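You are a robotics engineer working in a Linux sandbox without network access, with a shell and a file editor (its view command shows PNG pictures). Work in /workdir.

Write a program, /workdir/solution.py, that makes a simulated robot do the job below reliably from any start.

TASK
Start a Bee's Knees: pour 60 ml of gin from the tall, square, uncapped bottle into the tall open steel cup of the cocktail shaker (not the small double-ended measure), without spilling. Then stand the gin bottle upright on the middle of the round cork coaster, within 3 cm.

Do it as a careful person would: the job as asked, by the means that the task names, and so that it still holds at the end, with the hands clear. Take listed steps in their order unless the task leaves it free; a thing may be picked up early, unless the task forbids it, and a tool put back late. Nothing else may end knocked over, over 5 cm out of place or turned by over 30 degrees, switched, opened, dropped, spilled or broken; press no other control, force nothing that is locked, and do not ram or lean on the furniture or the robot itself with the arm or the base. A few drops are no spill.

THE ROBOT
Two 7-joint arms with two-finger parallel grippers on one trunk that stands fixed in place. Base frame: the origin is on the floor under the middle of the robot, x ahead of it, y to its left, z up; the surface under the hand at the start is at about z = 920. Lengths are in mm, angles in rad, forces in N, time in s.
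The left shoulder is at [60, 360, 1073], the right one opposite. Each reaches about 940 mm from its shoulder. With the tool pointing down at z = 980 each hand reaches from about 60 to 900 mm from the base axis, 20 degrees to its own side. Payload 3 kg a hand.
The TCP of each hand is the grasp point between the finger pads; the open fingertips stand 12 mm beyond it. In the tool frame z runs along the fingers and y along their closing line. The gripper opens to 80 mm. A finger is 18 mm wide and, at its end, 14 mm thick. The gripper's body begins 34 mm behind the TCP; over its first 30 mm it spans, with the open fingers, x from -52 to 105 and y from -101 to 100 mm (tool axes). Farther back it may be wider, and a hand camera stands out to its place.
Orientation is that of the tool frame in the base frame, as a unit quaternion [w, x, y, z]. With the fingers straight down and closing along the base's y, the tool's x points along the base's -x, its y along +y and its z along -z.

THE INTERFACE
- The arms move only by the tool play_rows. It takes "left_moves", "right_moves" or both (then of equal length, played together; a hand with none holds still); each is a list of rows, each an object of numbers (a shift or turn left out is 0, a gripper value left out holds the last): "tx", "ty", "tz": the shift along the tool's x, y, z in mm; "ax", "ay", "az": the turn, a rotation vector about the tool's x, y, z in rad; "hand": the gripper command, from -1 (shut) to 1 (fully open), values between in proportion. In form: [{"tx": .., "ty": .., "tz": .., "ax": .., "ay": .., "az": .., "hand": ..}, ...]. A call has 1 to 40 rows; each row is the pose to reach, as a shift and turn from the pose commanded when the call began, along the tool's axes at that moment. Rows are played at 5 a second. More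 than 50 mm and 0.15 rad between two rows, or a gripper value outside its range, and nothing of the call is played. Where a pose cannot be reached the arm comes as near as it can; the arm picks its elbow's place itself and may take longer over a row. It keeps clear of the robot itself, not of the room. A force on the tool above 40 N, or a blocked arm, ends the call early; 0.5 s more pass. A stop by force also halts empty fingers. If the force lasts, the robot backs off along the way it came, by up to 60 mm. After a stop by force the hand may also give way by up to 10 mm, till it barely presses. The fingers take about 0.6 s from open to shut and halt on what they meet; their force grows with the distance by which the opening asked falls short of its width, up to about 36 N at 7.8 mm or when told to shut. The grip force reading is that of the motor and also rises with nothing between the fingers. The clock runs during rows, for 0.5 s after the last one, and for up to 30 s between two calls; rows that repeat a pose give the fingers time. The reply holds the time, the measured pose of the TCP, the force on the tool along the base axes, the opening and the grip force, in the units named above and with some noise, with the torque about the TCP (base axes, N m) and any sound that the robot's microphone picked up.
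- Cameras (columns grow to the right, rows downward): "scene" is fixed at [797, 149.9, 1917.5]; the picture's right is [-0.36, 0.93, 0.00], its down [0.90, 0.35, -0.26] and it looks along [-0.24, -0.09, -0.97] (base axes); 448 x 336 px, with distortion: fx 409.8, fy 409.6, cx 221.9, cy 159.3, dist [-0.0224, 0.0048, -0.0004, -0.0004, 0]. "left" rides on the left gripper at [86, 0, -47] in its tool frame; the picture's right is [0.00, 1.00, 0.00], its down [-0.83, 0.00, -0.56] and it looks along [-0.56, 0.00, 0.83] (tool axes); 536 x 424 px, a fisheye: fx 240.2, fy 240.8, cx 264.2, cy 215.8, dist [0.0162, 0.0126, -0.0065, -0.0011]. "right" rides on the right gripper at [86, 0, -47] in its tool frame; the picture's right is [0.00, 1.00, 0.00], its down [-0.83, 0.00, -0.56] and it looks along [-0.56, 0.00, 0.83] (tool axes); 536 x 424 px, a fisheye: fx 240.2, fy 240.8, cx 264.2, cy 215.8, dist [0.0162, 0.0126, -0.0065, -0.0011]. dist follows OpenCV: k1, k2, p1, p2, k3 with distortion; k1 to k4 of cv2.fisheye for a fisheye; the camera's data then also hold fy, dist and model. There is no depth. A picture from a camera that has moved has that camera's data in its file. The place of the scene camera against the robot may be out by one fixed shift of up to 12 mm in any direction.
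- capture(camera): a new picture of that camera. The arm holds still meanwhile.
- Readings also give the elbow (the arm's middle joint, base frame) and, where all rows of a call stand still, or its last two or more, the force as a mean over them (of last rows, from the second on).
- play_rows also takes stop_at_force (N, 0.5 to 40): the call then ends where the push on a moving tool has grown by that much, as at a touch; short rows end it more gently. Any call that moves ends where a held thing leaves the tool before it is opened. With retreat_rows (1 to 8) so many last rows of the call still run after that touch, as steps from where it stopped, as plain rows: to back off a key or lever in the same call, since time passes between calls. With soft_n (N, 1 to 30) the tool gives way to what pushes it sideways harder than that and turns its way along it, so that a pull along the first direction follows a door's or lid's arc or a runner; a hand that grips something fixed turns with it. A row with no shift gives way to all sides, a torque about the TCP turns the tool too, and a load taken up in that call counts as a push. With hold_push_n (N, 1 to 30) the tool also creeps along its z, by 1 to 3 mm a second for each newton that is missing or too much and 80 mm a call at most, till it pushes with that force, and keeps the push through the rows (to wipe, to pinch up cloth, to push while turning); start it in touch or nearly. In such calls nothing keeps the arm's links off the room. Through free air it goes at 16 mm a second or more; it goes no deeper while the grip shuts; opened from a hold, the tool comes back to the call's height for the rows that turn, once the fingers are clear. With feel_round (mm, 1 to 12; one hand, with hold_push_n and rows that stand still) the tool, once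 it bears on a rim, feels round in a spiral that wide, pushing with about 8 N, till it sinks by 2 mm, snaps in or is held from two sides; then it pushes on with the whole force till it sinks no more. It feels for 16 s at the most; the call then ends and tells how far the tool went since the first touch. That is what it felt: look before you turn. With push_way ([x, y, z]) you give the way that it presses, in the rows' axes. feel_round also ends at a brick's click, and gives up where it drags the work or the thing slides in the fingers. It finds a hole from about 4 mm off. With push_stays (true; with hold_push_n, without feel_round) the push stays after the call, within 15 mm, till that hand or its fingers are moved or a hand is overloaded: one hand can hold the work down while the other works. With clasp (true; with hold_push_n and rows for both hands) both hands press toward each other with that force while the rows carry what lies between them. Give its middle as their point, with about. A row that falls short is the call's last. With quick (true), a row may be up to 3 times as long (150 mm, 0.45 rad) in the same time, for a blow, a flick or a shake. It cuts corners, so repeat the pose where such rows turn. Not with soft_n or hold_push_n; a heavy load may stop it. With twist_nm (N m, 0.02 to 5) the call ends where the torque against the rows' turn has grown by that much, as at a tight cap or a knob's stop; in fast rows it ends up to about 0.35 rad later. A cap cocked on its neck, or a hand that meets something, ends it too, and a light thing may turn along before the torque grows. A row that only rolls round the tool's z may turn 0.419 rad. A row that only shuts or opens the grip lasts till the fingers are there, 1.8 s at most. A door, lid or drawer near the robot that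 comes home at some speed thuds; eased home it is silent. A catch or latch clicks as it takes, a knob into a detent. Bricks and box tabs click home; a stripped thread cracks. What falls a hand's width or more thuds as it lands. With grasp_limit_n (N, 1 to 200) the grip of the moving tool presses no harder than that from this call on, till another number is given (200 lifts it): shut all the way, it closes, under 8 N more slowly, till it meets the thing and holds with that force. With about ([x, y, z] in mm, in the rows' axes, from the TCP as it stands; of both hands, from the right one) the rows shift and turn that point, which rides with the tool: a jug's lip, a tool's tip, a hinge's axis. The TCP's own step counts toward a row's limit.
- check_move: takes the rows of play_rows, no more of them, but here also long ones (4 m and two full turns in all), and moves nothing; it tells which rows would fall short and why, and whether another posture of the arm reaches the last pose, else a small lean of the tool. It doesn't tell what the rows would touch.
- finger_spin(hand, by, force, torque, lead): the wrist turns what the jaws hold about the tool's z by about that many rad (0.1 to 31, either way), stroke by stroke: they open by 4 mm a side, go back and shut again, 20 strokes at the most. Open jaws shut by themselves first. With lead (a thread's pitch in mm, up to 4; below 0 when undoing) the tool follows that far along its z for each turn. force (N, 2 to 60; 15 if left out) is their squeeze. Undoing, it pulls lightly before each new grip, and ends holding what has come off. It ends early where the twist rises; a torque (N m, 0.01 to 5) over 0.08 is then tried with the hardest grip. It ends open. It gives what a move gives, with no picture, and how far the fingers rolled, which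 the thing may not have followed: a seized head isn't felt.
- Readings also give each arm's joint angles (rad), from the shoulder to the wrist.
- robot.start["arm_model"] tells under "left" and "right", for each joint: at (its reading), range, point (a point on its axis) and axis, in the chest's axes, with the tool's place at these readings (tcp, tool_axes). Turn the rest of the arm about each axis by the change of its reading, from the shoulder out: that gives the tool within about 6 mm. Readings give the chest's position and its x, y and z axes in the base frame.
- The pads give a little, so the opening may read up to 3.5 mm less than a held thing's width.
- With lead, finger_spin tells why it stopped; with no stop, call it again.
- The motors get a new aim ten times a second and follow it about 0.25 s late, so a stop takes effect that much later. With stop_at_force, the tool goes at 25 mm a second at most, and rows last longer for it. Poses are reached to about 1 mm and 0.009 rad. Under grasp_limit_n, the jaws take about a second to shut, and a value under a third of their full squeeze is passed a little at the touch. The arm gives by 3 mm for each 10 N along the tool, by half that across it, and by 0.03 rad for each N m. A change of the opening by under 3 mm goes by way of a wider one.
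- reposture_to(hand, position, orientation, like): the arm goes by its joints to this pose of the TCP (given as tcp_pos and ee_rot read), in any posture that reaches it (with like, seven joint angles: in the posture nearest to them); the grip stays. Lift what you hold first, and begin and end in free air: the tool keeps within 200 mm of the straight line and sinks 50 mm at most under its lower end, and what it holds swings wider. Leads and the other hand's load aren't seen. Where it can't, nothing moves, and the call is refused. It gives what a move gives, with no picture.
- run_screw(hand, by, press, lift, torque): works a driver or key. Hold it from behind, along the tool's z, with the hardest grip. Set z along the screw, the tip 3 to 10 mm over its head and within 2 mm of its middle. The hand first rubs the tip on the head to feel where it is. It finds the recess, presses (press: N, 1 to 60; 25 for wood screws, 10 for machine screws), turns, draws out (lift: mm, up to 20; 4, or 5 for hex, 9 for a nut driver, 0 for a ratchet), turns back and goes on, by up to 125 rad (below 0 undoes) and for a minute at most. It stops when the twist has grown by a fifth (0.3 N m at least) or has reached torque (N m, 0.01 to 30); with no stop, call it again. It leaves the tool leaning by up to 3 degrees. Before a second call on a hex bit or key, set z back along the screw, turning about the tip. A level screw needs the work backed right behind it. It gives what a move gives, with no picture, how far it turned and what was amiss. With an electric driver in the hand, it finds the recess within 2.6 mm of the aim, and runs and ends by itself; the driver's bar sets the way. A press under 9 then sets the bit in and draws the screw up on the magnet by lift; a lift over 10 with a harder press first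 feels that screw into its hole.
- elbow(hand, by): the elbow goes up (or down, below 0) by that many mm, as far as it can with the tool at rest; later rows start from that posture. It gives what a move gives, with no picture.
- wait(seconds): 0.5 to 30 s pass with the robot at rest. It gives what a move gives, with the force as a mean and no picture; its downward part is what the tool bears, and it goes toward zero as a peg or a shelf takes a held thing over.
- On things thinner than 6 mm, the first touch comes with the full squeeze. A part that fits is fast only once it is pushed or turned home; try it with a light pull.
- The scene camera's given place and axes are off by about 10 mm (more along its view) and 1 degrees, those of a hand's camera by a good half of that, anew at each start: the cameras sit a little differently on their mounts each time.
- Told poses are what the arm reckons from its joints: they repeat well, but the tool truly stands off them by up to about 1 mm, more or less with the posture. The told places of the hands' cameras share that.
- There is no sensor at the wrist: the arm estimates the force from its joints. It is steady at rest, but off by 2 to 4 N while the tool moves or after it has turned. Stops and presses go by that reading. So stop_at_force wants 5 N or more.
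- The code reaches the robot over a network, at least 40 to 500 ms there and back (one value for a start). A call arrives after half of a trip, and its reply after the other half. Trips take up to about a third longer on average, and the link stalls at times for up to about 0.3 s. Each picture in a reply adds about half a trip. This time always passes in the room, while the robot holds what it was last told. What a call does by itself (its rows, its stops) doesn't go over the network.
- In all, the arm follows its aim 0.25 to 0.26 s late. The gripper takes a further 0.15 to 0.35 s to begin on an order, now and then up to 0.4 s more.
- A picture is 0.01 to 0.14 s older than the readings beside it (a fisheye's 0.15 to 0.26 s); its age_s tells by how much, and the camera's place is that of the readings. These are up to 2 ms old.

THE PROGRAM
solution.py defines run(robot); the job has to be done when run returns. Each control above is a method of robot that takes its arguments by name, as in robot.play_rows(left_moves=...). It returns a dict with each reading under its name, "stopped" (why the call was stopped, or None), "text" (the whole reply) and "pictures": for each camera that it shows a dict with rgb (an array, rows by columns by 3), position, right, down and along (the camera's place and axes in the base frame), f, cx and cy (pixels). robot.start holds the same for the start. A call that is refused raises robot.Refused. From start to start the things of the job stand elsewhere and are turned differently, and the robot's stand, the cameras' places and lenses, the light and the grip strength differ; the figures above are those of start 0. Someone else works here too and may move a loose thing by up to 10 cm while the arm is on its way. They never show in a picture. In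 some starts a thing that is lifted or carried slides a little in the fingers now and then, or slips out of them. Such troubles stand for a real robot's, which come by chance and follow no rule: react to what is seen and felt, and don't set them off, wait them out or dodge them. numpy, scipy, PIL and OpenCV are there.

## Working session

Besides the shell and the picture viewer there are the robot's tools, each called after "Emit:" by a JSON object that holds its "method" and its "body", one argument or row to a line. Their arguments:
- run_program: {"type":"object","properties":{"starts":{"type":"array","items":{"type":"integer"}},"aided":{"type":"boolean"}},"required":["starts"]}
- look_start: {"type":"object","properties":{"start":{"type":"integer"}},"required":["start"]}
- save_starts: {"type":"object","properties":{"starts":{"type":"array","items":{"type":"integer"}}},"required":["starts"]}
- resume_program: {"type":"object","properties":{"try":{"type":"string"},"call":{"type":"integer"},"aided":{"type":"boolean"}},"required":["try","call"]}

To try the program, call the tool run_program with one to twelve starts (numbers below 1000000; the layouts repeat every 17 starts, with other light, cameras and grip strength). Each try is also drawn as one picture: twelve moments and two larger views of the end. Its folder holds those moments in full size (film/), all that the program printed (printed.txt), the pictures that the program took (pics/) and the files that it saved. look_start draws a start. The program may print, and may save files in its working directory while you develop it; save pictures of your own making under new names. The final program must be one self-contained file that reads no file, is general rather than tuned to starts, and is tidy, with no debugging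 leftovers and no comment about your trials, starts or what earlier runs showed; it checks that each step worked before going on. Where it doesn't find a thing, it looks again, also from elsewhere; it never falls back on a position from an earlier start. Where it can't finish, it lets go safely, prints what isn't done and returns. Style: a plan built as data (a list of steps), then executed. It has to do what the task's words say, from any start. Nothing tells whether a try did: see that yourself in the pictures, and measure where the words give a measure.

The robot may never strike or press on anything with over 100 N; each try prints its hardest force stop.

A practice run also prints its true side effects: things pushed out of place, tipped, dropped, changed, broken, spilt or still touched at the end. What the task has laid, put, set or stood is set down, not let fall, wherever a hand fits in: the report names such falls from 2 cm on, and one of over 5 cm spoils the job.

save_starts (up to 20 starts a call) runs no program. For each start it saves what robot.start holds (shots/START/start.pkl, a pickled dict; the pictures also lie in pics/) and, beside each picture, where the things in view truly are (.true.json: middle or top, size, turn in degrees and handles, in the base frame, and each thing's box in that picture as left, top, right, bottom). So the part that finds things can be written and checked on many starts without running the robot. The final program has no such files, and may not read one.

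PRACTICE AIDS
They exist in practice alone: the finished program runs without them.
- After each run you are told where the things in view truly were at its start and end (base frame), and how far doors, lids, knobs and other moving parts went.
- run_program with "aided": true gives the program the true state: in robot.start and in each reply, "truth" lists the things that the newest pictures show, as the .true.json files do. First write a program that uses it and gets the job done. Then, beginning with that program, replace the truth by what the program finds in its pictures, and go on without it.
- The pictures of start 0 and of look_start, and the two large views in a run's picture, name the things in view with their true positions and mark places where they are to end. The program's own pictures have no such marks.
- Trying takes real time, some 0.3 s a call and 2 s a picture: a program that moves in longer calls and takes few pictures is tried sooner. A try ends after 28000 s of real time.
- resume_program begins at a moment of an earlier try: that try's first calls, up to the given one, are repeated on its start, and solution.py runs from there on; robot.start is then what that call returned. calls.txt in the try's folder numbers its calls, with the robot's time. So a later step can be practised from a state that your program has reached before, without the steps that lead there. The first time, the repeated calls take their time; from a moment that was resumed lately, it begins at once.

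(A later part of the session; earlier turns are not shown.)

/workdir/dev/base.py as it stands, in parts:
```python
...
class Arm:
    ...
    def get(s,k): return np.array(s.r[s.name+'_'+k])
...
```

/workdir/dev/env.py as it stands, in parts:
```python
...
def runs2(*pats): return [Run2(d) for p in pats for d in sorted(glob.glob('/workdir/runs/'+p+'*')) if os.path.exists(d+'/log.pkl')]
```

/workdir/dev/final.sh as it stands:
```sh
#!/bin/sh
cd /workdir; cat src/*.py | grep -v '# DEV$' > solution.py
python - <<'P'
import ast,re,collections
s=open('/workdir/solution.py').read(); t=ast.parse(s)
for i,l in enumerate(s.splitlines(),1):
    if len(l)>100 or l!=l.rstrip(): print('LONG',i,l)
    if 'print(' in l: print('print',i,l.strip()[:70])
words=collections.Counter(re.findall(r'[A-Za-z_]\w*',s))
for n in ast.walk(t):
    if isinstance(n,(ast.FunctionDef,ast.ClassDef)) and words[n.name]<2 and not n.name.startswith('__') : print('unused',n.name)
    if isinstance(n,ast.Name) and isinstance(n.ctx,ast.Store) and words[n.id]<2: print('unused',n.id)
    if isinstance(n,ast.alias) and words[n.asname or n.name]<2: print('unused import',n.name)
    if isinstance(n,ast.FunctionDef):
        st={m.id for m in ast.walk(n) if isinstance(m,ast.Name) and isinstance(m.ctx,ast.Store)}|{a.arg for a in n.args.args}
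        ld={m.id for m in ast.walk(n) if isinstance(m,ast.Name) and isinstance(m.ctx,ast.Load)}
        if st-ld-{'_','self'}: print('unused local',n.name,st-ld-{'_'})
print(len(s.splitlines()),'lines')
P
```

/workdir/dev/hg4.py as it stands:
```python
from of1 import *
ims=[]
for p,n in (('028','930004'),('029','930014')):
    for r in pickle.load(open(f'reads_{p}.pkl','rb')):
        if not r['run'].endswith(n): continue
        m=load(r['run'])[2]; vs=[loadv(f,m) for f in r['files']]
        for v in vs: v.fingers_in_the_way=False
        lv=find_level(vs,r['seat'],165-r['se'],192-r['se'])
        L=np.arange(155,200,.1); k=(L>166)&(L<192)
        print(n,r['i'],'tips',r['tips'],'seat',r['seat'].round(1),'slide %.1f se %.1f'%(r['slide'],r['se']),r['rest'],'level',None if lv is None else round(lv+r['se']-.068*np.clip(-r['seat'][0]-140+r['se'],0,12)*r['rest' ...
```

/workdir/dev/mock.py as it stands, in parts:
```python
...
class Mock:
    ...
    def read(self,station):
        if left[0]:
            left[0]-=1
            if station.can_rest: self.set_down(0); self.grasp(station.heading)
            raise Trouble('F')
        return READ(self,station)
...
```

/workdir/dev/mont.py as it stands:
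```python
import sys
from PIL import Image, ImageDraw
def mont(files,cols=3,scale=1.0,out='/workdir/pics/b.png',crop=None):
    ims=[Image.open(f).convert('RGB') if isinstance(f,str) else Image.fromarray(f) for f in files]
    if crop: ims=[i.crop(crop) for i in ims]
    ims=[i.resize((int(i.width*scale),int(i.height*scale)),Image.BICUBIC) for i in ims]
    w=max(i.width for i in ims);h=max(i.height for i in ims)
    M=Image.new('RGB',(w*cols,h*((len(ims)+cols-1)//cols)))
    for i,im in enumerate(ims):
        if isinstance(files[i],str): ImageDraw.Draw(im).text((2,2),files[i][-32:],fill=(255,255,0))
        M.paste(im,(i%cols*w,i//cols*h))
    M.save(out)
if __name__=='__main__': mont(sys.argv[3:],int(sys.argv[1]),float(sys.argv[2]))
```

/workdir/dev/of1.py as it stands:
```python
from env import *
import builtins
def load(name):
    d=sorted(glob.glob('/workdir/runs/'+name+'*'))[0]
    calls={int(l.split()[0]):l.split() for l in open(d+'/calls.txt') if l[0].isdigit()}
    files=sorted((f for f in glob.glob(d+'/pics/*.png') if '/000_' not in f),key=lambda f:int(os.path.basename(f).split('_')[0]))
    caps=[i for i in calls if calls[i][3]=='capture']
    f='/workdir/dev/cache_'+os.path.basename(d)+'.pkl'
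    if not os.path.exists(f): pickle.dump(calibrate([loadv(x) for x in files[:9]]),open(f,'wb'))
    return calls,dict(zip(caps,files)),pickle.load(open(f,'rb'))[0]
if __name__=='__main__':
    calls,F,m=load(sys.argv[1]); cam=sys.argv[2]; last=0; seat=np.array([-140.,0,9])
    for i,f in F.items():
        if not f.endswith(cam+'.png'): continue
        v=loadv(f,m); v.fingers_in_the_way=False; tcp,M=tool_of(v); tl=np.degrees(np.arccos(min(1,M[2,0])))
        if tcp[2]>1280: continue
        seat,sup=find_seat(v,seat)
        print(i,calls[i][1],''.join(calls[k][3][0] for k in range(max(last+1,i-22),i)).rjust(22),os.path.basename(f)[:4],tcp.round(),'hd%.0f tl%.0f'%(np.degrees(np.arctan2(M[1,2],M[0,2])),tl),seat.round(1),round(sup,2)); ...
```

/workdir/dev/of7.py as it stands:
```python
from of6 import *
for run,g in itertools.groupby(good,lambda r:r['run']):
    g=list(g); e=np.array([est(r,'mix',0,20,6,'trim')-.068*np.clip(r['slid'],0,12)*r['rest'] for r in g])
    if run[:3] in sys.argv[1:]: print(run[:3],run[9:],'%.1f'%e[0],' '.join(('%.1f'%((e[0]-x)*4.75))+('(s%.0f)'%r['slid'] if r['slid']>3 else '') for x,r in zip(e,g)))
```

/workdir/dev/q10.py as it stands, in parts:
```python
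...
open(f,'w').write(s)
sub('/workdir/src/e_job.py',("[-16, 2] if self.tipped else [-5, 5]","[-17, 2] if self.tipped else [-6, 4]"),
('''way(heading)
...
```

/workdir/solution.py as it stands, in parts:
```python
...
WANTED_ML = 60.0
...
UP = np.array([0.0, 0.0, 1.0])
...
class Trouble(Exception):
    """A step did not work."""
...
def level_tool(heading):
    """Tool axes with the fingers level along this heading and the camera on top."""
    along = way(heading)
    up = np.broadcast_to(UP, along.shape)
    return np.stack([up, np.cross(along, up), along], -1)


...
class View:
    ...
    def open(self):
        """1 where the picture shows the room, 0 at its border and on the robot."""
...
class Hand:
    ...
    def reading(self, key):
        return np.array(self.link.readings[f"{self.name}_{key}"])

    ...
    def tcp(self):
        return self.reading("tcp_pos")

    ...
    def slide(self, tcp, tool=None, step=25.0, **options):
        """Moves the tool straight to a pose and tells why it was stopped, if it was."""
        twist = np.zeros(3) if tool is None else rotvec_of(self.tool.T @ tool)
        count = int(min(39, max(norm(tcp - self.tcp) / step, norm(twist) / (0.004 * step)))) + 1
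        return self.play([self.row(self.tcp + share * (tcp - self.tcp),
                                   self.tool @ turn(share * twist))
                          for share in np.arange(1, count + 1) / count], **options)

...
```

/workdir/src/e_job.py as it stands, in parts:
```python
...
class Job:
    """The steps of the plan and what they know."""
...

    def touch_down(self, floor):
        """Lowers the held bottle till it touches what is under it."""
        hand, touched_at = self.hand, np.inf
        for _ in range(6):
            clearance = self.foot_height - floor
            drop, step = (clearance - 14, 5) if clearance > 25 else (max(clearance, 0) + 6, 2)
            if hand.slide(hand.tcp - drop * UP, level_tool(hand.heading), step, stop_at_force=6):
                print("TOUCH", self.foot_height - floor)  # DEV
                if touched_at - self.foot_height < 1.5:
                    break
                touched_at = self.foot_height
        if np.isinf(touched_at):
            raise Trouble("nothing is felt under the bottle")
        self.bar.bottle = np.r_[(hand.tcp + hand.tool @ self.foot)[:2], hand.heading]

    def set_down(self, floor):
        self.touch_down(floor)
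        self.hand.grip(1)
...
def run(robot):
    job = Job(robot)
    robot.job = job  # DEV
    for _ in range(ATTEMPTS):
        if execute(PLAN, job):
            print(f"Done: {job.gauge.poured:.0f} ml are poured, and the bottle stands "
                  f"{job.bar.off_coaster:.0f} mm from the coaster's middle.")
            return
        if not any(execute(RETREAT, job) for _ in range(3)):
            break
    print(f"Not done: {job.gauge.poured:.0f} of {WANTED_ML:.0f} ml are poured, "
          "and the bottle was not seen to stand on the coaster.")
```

```bash
cd /workdir/dev; python of1.py 030_start640016 right; python of1.py 030_start640016 left; python of4.py 030; sed -i "s/for p,n in .*/for p,n in [a.split(':') for a in sys.argv[1:]]:/; s/round(L\[k\]\[s.mean(1)\[k\].argmax()\],1)/round(float(L[k][s.mean(1)[k].argmax()]),1)/" hg4.py; python hg4.py 030:640016 | grep -v READ; python of7.py 030; sed -n 125,225p ../runs/030_start640016/calls.txt | awk '{printf "%s %s %s; ",$1,$2,substr($4,1,4)}'
```

```text
110 217.7 rwcrrwcrrwcccrrrwcccpw 133_ [ 756.   91. 1175.] hd72 tl1 [-196.6    0.1    4. ] 0.12
113 224.7                     pw 137_ [ 785.  104. 1060.] hd72 tl1 [-161.4    1.1   16.1] 0.08
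119 236.4                  ppppw 144_ [ 805.  165. 1078.] hd73 tl1 [-140.     0.4    9.8] 0.25
123 241.1                    pww 148_ [ 788.  157. 1138.] hd73 tl1 [-139.9    0.4    9.9] 0.28
128 247.6                   prwc 153_ [ 679.   90. 1260.] hd68 tl1 [-147.5    0.3   11.5] 0.26
131 249.7                     cw 156_ [ 679.   90. 1260.] hd68 tl1 [-147.5    0.3   11.5] 0.26
134 261.1                     pw 160_ [ 810.  151. 1112.] hd68 tl1 [-147.4    0.2   11.5] 0.26
138 266.2                    ppw 164_ [ 810.  153. 1090.] hd68 tl1 [-155.4    0.2   11.6] 0.27
143 271.6                   rwrw 169_ [ 810.  153. 1105.] hd68 tl15 [-155.7    0.5   11.7] 0.3
146 274.5                     rw 172_ [ 810.  152. 1105.] hd68 tl30 [-155.7    0.4   11.9] 0.26
149 278.2                     rw 176_ [ 810.  153. 1105.] hd68 tl1 [-156.1    0.3   11.6] 0.29
155 290.4                  rwprw 182_ [ 810.  153. 1105.] hd68 tl1 [-157.7    0.3   11.8] 0.28
165 307.6              ppppppppw 193_ [ 810.  151. 1078.] hd68 tl1 [-138.2    0.4    7.8] 0.22
169 314.0                    ppw 198_ [ 810.  152. 1060.] hd68 tl1 [-138.9    0.3    8.4] 0.25
174 319.6                   rwrw 203_ [ 810.  153. 1105.] hd68 tl15 [-139.5    0.1    8.3] 0.28
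177 322.4                     rw 206_ [ 810.  153. 1106.] hd68 tl30 [-139.3    0.2    8.3] 0.27
180 325.7                     rw 210_ [ 810.  153. 1105.] hd68 tl1 [-141.4    0.4    8.6] 0.24
185 333.5                   pppw 215_ [ 810.  153. 1064.] hd68 tl1 [-143.5    0.2    8.4] 0.24
190 339.0                   rwrw 220_ [ 810.  153. 1105.] hd68 tl15 [-144.     0.3    8.4] 0.28
193 341.8                     rw 224_ [ 810.  153. 1105.] hd68 tl30 [-144.3    0.4    8.3] 0.29
196 345.1                     rw 227_ [ 810.  152. 1105.] hd68 tl1 [-143.2    0.3    8.4] 0.23
201 353.0                   pppw 232_ [ 810.  153. 1065.] hd68 tl1 [-143.7    0.2    8.4] 0.24
206 358.3                   rwrw 237_ [ 810.  153. 1105.] hd68 tl15 [-144.4    0.3    8.4] 0.29
209 361.1                     rw 241_ [ 810.  153. 1105.] hd68 tl30 [-144.6    0.4    8.3] 0.29
218 374.3               rppprpww 250_ [ 795.  146. 1157.] hd68 tl1 [-143.8    0.2    8.3] 0.26
223 381.5                   prwc 256_ [ 673.  -55. 1260.] hd84 tl1 [-151.1    0.3    8.6] 0.3
226 383.6                     cw 259_ [ 673.  -55. 1260.] hd84 tl1 [-151.1    0.3    8.6] 0.3
230 393.2                    pwc 263_ [ 714.  -45. 1095.] hd84 tl1 [-160.     0.1    8.9] 0.27
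49 102.3 rwcrrwcrrwcccrrrwcccpw 061_ [ 767.  235. 1240.] hd-84 tl25 [-140.7    0.9   10.1] 0.04
52 107.0                     pw 065_ [ 803.  239. 1191.] hd-84 tl25 [-151.     0.5   15.3] 0.07
030 63
640016 138 tips 0 seat [-155.4    0.2   11.6] slide 0.3 se 0.0 False level 186.7 per view [186.4, 186.2, 185.0]
640016 169 tips 1 seat [-138.9    0.3    8.4] slide 0.4 se 1.4 True level 181.9 per view [181.6, 181.7, 181.5]
640016 185 tips 0 seat [-143.5    0.2    8.4] slide 0.8 se 0.8 True level 181.7 per view [181.3, 181.5, 181.5]
640016 201 tips 0 seat [-143.7    0.2    8.4] slide 0.9 se 1.0 True level 181.6 per view [181.3, 181.5, 181.5]
030 640010 185.1 0.0(s10) 29.0 44.2(s5) 59.0(s5)
030 640011 185.7 0.0 32.7 43.3 56.1 60.1
030 640012 186.2 0.0 36.2(s4)
030 640013 185.9 0.0 29.1 48.4 55.6 59.2
030 640014 184.9 0.0 27.8 46.4 56.4
030 640015 185.2 0.0 18.5(s10) 54.1 62.4
030 640016 186.7 0.0(s15) 22.9 24.2(s4) 24.3(s5)
030 640017 178.1 0.0 13.8 19.7
030 640018 187.9 0.0(s11) 30.3(s11) 47.7(s11) 53.6(s11) 59.9
030 640019 183.8 0.0(s10) 30.8(s10) 44.4(s11) 51.6 57.3 63.5
030 640020 185.4 0.0 33.0 46.3 58.1 62.4
030 640021 185.2 0.0(s8) 29.5(s8) 48.0(s8) 59.0(s8) 60.7(s8)
125 245.8 repo; 126 247.0 wait; 127 247.2 capt; 128 247.6 capt; 129 247.8 capt; 130 249.6 wait; 131 249.7 capt; 132 259.5 play; 133 260.9 wait; 134 261.1 capt; 135 263.4 play; 136 264.7 play; 137 266.1 wait; 138 266.2 capt; 139 267.5 repo; 140 268.8 wait; 141 270.0 repo; 142 271.4 wait; 143 271.6 capt; 144 272.9 repo; 145 274.3 wait; 146 274.5 capt; 147 276.1 repo; 148 278.0 wait; 149 278.2 capt; 150 280.9 repo; 151 283.6 wait; 152 286.3 play; 153 288.9 repo; 154 290.3 wait; 155 290.4 capt; 156 292.1 play; 157 294.8 play; 158 296.3 play; 159 299.2 play; 160 300.3 play; 161 301.9 play; 162 303.6 play; 163 306.1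 play; 164 307.4 wait; 165 307.6 capt; 166 311.1 play; 167 312.4 play; 168 313.8 wait; 169 314.0 capt; 170 315.6 repo; 171 316.8 wait; 172 318.0 repo; 173 319.4 wait; 174 319.6 capt; 175 320.9 repo; 176 322.2 wait; 177 322.4 capt; 178 324.1 repo; 179 325.5 wait; 180 325.7 capt; 181 328.0 play; 182 330.5 play; 183 331.9 play; 184 333.3 wait; 185 333.5 capt; 186 335.1 repo; 187 336.2 wait; 188 337.4 repo; 189 338.8 wait; 190 339.0 capt; 191 340.3 repo; 192 341.7 wait; 193 341.8 capt; 194 343.5 repo; 195 344.9 wait; 196 345.1 capt; 197 347.5 play; 198 350.1 play; 199 351.4 play; 200 352.8 wait; 201 353.0 capt; 202 354.3 repo; 203 355.5 wait; 204 356.7 repo; 205 358.1 wait; 206 358.3 capt; 207 359.6 repo; 208 360.9 wait; 209 361.1 capt; 210 362.8 repo; 211 365.0 play; 212 367.6 play; 213 369.0 play; 214 370.1 repo; 215 371.6 play; 216 372.8 wait; 217 374.2 wait; 218 374.3 capt; 219 377.2 play; 220 379.9 repo; 221 381.1 wait; 222 381.2 capt; 223 381.5 capt; 224 381.8 capt; 225 383.4 wait; 
```

```bash
cd /workdir/dev; python hg4.py 030:640012 030:640017 030:640014 | grep -v READ; cat > td1.py <<'E'
from env import *
rows=[]
for r in runs2('017','019','020','021','023'):
    log=r.log; hand=None
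    for i,(n,kw,R) in enumerate(log):
        if n=='play_rows' and kw.get('stop_at_force')==6 and i+3<len(log) and log[i+1][0]=='wait' and log[i+2][0]=='capture':
            h=[k for k in kw if k.endswith('moves')][0][:-6]
            free=next((R2 for n2,_,R2 in log[i+3:i+6] if n2=='wait'),None)
            j=i
            while log[j][0]=='play_rows' and log[j][1].get('stop_at_force')==6: j-=1
            if free is None: continue
            rows.append((-log[j][2].get(h+'_force',[0,0,np.nan])[2],-R[h+'_force'][2],-log[i+1][2][h+'_mean force'][2],-free[h+'_mean force'][2],i-j,R[h+'_tcp_pos'][2]-log[i-1][2].get(h+'_tcp_pos',[0,0,np.nan])[2],r.name,i))
A=np.array([x[:6] for x in rows],float); print(len(A))
for nm,v in [('before',A[:,0]),('reply',A[:,1]),('rest',A[:,2]),('free',A[:,3]),('free-rest',A[:,3]-A[:,2]),('free-reply',A[:,3]-A[:,1]),('before-free',A[:,0]-A[:,3]),('before-rest',A[:,0]-A[:,2]),('n',A[:,4]),('dz',A[:,5])]: print(nm.ljust(12),np.nanpercentile(v,[0,1,5,25,50,75,95,99,100]))
for x in sorted(rows,key=lambda x:x[3]-x[2])[:12]: print(np.round(x[:6],1),x[6:])
E
python td1.py
```

```text
640012 76 tips 0 seat [-139.3   -0.1    8.6] slide 0.2 se 0.7 True level 186.2 per view [185.9, 185.8, 185.0]
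640012 98 tips 1 seat [-139.6   -0.1    8.5] slide 3.8 se 0.6 True level 175.2 per view [178.1, 175.0, 174.6]
640012 118 tips 0 seat [-143.7   -0.1    9.1] slide -0.4 se 0.2 True level 178.6 per view [178.2, 178.4, 178.0]
640012 140 tips 1 seat [-151.3    0.1   10.3] slide -1.0 se 0.3 True level 176.1 per view [176.1, 176.5, 176.4]
640012 162 tips 1 seat [-153.8    1.1   11.3] slide 2.6 se 3.9 True level 174.1 per view [174.3, 174.1, 174.4]
640017 78 tips 0 seat [-138.6    0.8   10.2] slide -1.3 se 1.3 True level 186.3 per view [186.1, 186.1, 185.4]
640017 100 tips 1 seat [-138.6    0.8   10.3] slide -0.2 se 1.1 True level 178.2 per view [177.7, 177.7, 177.5]
640017 122 tips 1 seat [-138.6    0.7   10.4] slide -0.2 se 1.3 True level 175.2 per view [174.6, 174.6, 174.7]
640017 144 tips 1 seat [-138.7    0.8   10.4] slide -0.4 se 1.2 True level 174.0 per view [173.3, 173.5, 173.5]
640014 145 tips 0 seat [-139.6    0.     9.3] slide 0.0 se 0.1 True level 184.9 per view [184.8, 184.7, 183.2]
640014 167 tips 1 seat [-140.1   -0.2    9.5] slide 0.2 se 0.1 True level 179.1 per view [178.8, 178.6, 178.3]
640014 189 tips 1 seat [-140.4   -0.2    9.6] slide 0.2 se -0.0 True level 175.2 per view [174.8, 174.8, 174.4]
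640014 211 tips 1 seat [-140.9   -0.2    9.7] slide 0.1 se 0.1 True level 173.1 per view [172.7, 172.7, 172.4]
233
before       [nan nan nan nan nan nan nan nan nan]
reply        [ 4.8   5.33  6.2   7.3   8.4   9.3  10.74 11.84 12.2 ]
rest         [ 5.97  7.07  7.47  8.67  9.48 10.48 11.61 12.3  13.22]
free         [-2.34 -1.49 11.76 13.11 13.84 14.69 15.92 16.88 17.95]
free-rest    [-12.93 -11.36   1.25   3.36   4.51   5.51   6.79   7.35   9.28]
free-reply   [-12.31  -9.96   2.24   4.31   5.67   6.68   8.11   8.88   9.95]
before-free  [nan nan nan nan nan nan nan nan nan]
before-rest  [nan nan nan nan nan nan nan nan nan]
n            [2. 2. 2. 3. 3. 3. 3. 4. 4.]
dz           [-0.5 -0.3 -0.2 -0.1 -0.1  0.   0.   0.1  0.3]
[ nan 10.6 11.2 -1.7  2.   0. ] ('021_start1023', 148)
[ nan  9.4 10.8 -1.   2.  -0.1] ('021_start51016', 182)
[ nan  8.9 10.5 -1.   2.   0. ] ('021_start1023', 165)
[ nan  8.1  9.2 -1.9  2.  -0.1] ('020_start1025', 224)
[ nan  7.2  8.3 -2.3  2.   0. ] ('021_start51006', 159)
[ nan  7.3  9.7 -0.9  2.  -0.1] ('021_start51016', 356)
[ nan 12.2 13.2 14.   3.  -0.2] ('019_start173', 97)
[ nan  9.  10.7 11.8  3.   0. ] ('021_start51012', 142)
[ nan  9.8 10.8 11.9  3.   0.1] ('021_start1023', 97)
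[ nan  9.9 11.1 12.2  3.   0. ] ('023_start300003', 167)
[ nan 11.5 12.3 13.5  3.   0. ] ('023_start300003', 94)
[ nan  9.  10.9 12.1  3.  -0.1] ('021_start1023', 370)
numpy/lib/_nanfunctions_impl.py:1406: RuntimeWarning: All-NaN slice encountered
  return _nanquantile_unchecked(
```

```bash
cd /workdir; python - <<'E'
def sub(f,a,b):
    s=open(f).read(); assert s.count(a)==1,(f,a); open(f,'w').write(s.replace(a,b))
s=open('src/e_job.py').read()
a=s.index('    def touch_down'); b=s.index('            raise Trouble("nothing is felt')
print(s[a:b])
s=s[:a]+'''    def touch_down(self, floor):
        """Lowers the held bottle till it touches what is under it.

        A slide in the fingers stops the hand too, so an early touch has to be felt more often.
        """
        hand, stops = self.hand, []
        for _ in range(10):
            clearance = self.foot_height - floor
            touches = sum(stop < clearance + 1.5 for stop in stops)
            if touches >= (2 if clearance < 3 else 4) or clearance < -25:
                break
            drop, step = (clearance - 14, 5) if clearance > 25 else (max(clearance, 0) + 6, 2)
            if hand.slide(hand.tcp - drop * UP, level_tool(hand.heading), step, stop_at_force=6):
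                stops.append(self.foot_height - floor)
                print("TOUCH", self.foot_height - floor)  # DEV
        if not stops:
'''+s[b:]
open('src/e_job.py','w').write(s)
sub('src/e_job.py','''            print(f"Done: {job''','''            verdict = "Not done as asked" if job.gauge.poured > 1.1 * WANTED_ML else "Done"
            print(f"{verdict}: {job''')
E
cat > dev/td2.py <<'E'


def run(robot):
    job = Job(robot)
    job.hand = job.hands[1]; job.hand.loaded = True
    job.seat = np.array([-147.4, .2, 11.5]); job.bar = type("B", (), {})()
    print("start z", job.hand.tcp[2], job.hand.reading("force"), job.hand.reading("width"))
    play = job.hand.play
    def logged(rows, **k):
        r = play(rows, **k); print("z", job.hand.tcp[2], job.hand.reading("force"), job.hand.reading("width"), r and r[:110]); return r
    job.hand.play = logged
    job.touch_down(0)
E
sh dev/mk.sh td2.py; tail -32 solution.py | head -20
```

```text
    def touch_down(self, floor):
        """Lowers the held bottle till it touches what is under it."""
        hand, touched_at = self.hand, np.inf
        for _ in range(6):
            clearance = self.foot_height - floor
            drop, step = (clearance - 14, 5) if clearance > 25 else (max(clearance, 0) + 6, 2)
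            if hand.slide(hand.tcp - drop * UP, level_tool(hand.heading), step, stop_at_force=6):
                print("TOUCH", self.foot_height - floor)  # DEV
                if touched_at - self.foot_height < 1.5:
                    break
                touched_at = self.foot_height
        if np.isinf(touched_at):

            print(f"Could not {name}: {trouble}.")
            return False
        if job.done:
            break
    return True


def run(robot):
    job = Job(robot)
    robot.job = job  # DEV
    for _ in range(ATTEMPTS):
        if execute(PLAN, job):
            verdict = "Not done as asked" if job.gauge.poured > 1.1 * WANTED_ML else "Done"
            print(f"{verdict}: {job.gauge.poured:.0f} ml are poured, and the bottle stands "
                  f"{job.bar.off_coaster:.0f} mm from the coaster's middle.")
            return
        if not any(execute(RETREAT, job) for _ in range(3)):
            break
    print(f"Not done: {job.gauge.poured:.0f} of {WANTED_ML:.0f} ml are poured, "
          "and the bottle was not seen to stand on the coaster.")
```

Emit:
{"method": "resume_program", "body": {
  "try": "030_start640016",
  "call": 134
}}

```text
start 640016: the program ran to its end; ended at 271 s after 6 calls; force stops 0; side effects: gin bottle is still touched; picture: runs/031_start640016/film.png
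truly, at the start (base frame, mm): gin bottle middle [808.0, 172.0, 1072.0], turned 30.0 degrees; cocktail shaker middle [654.0, 225.0, 995.0], turned -29.0 degrees; coaster middle [714.0, -38.0, 923.0], turned 74.0 degrees; cocktail glass middle [506.0, -106.0, 979.0], turned -90.0 degrees; coupe glass middle [435.0, -205.0, 979.0], turned -90.0 degrees; jigger middle [565.0, 385.0, 978.0], turned -90.0 degrees; shaker lid middle [703.0, 360.0, 956.0], turned -90.0 degrees
truly, at the end (base frame, mm): gin bottle middle [814.0, 161.0, 1073.0], turned 68.0 degrees; cocktail shaker middle [654.0, 225.0, 995.0], turned -29.0 degrees; coaster middle [714.0, -38.0, 923.0], turned 74.0 degrees; shaker lid middle [703.0, 360.0, 956.0], turned -90.0 degrees; jigger middle [565.0, 385.0, 978.0], turned -90.0 degrees; ice cube middle [707.0, 500.0, 986.0], turned -51.0 degrees; ice cube middle [698.0, 497.0, 961.0], turned -167.0 degrees; ice cube middle [732.0, 516.0, 986.0], turned -125.0 degrees; ice cube middle [708.0, 532.0, 986.0], turned -23.0 degrees; ice cube middle [678.0, 518.0, 961.0], turned 121.0 degrees; cocktail glass middle [506.0, -106.0, 979.0], turned -90.0 degrees; ice cube middle [656.0, 507.0, 936.0], turned 73.0 degrees; ice cube middle [709.0, 535.0, 961.0], turned -18.0 degrees; ice cube middle [645.0, 518.0, 962.0], turned 93.0 degrees; ice cube middle [666.0, 534.0, 984.0], turned 5.0 degrees; ice cube middle [739.0, 552.0, 961.0], turned 87.0 degrees
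truly, parts that move: empty swing-top bottle stopper turns from 0 (shut) to 180 (open) degrees: -0 at the start, -0 to -0 on the way, -0 at the end
start z 1112.5 [  0.1  -0.4 -12.7] 75.0
z 1091.5 [  0.4   0.3 -15.1] 74.8 stopped in row 6 (right hand): the force on the tool changed by as much as was asked; the commanded pose now l
TOUCH 24.100000000000023
z 1090.2 [  0.2  -0.7 -13.9] 74.8 stopped in row 3 (right hand): the force on the tool changed by as much as was asked; the commanded pose now l
TOUCH 22.800000000000068
z 1075.6 [-1.1  0.2 -9. ] 74.8 stopped in row 11 (right hand): the force on the tool changed by as much as was asked; the commanded pose now 
TOUCH 8.199999999999932
z 1075.6 [-0.7 -0.4 -8.1] 74.8 stopped in row 4 (right hand): the force on the tool changed by as much as was asked; the commanded pose now l
TOUCH 8.199999999999932
z 1075.6 [ 0.6 -1.  -7.5] 74.8 stopped in row 4 (right hand): the force on the tool changed by as much as was asked; the commanded pose now l
TOUCH 8.199999999999932
z 1075.6 [ 0.9 -0.3 -7.9] 74.8 stopped in row 4 (right hand): the force on the tool changed by as much as was asked; the commanded pose now l
TOUCH 8.199999999999932
```

Emit:
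{"method": "resume_program", "body": {
  "try": "030_start640016",
  "call": 136
}}

```text
start 640016: the program ran to its end; ended at 269 s after 2 calls; force stops 0; side effects: gin bottle is still touched; picture: runs/032_start640016/film.png
truly, at the start (base frame, mm): gin bottle middle [808.0, 172.0, 1072.0], turned 30.0 degrees; cocktail shaker middle [654.0, 225.0, 995.0], turned -29.0 degrees; coaster middle [714.0, -38.0, 923.0], turned 74.0 degrees; cocktail glass middle [506.0, -106.0, 979.0], turned -90.0 degrees; coupe glass middle [435.0, -205.0, 979.0], turned -90.0 degrees; jigger middle [565.0, 385.0, 978.0], turned -90.0 degrees; shaker lid middle [703.0, 360.0, 956.0], turned -90.0 degrees
truly, at the end (base frame, mm): gin bottle middle [814.0, 161.0, 1073.0], turned 67.0 degrees; cocktail shaker middle [654.0, 225.0, 995.0], turned -29.0 degrees; coaster middle [714.0, -38.0, 923.0], turned 74.0 degrees; shaker lid middle [703.0, 360.0, 956.0], turned -90.0 degrees; jigger middle [565.0, 385.0, 978.0], turned -90.0 degrees; ice cube middle [707.0, 500.0, 986.0], turned -51.0 degrees; ice cube middle [698.0, 497.0, 961.0], turned -167.0 degrees; ice cube middle [732.0, 516.0, 986.0], turned -125.0 degrees; ice cube middle [708.0, 532.0, 986.0], turned -23.0 degrees; ice cube middle [678.0, 518.0, 961.0], turned 121.0 degrees; cocktail glass middle [506.0, -106.0, 979.0], turned -90.0 degrees; ice cube middle [656.0, 507.0, 936.0], turned 73.0 degrees; ice cube middle [645.0, 518.0, 962.0], turned 93.0 degrees; ice cube middle [666.0, 534.0, 984.0], turned 5.0 degrees; ice cube middle [739.0, 552.0, 961.0], turned 87.0 degrees; ice cube middle [687.0, 553.0, 961.0], turned 78.0 degrees
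start z 1068.1 [ 0.  -0.8 -9.1] 75.0
z 1068.1 [-0.2 -0.7 -8.2] 75.0 stopped in row 4 (right hand): the force on the tool changed by as much as was asked; the commanded pose now l
TOUCH 0.6999999999999318
z 1068.1 [ 1.4 -1.9 -6.7] 75.0 stopped in row 4 (right hand): the force on the tool changed by as much as was asked; the commanded pose now l
TOUCH 0.6999999999999318
```

```bash
cd /workdir/dev; sh final.sh; cp ../solution.py final_033.py; rm -rf src_033; cp -r ../src src_033; wc -l ../solution.py; grep -n "DEV\|open(\|pickle\|truth" ../solution.py | head
```

```text
print 1784 print(f"Could not {name}: {trouble}.")
print 1796 print(f"{verdict}: {job.gauge.poured:.0f} ml are poured, and the bottl
print 1801 print(f"Not done: {job.gauge.poured:.0f} of {WANTED_ML:.0f} ml are pou
unused run
1802 lines
1802 ../solution.py
583:    def open(self):
```

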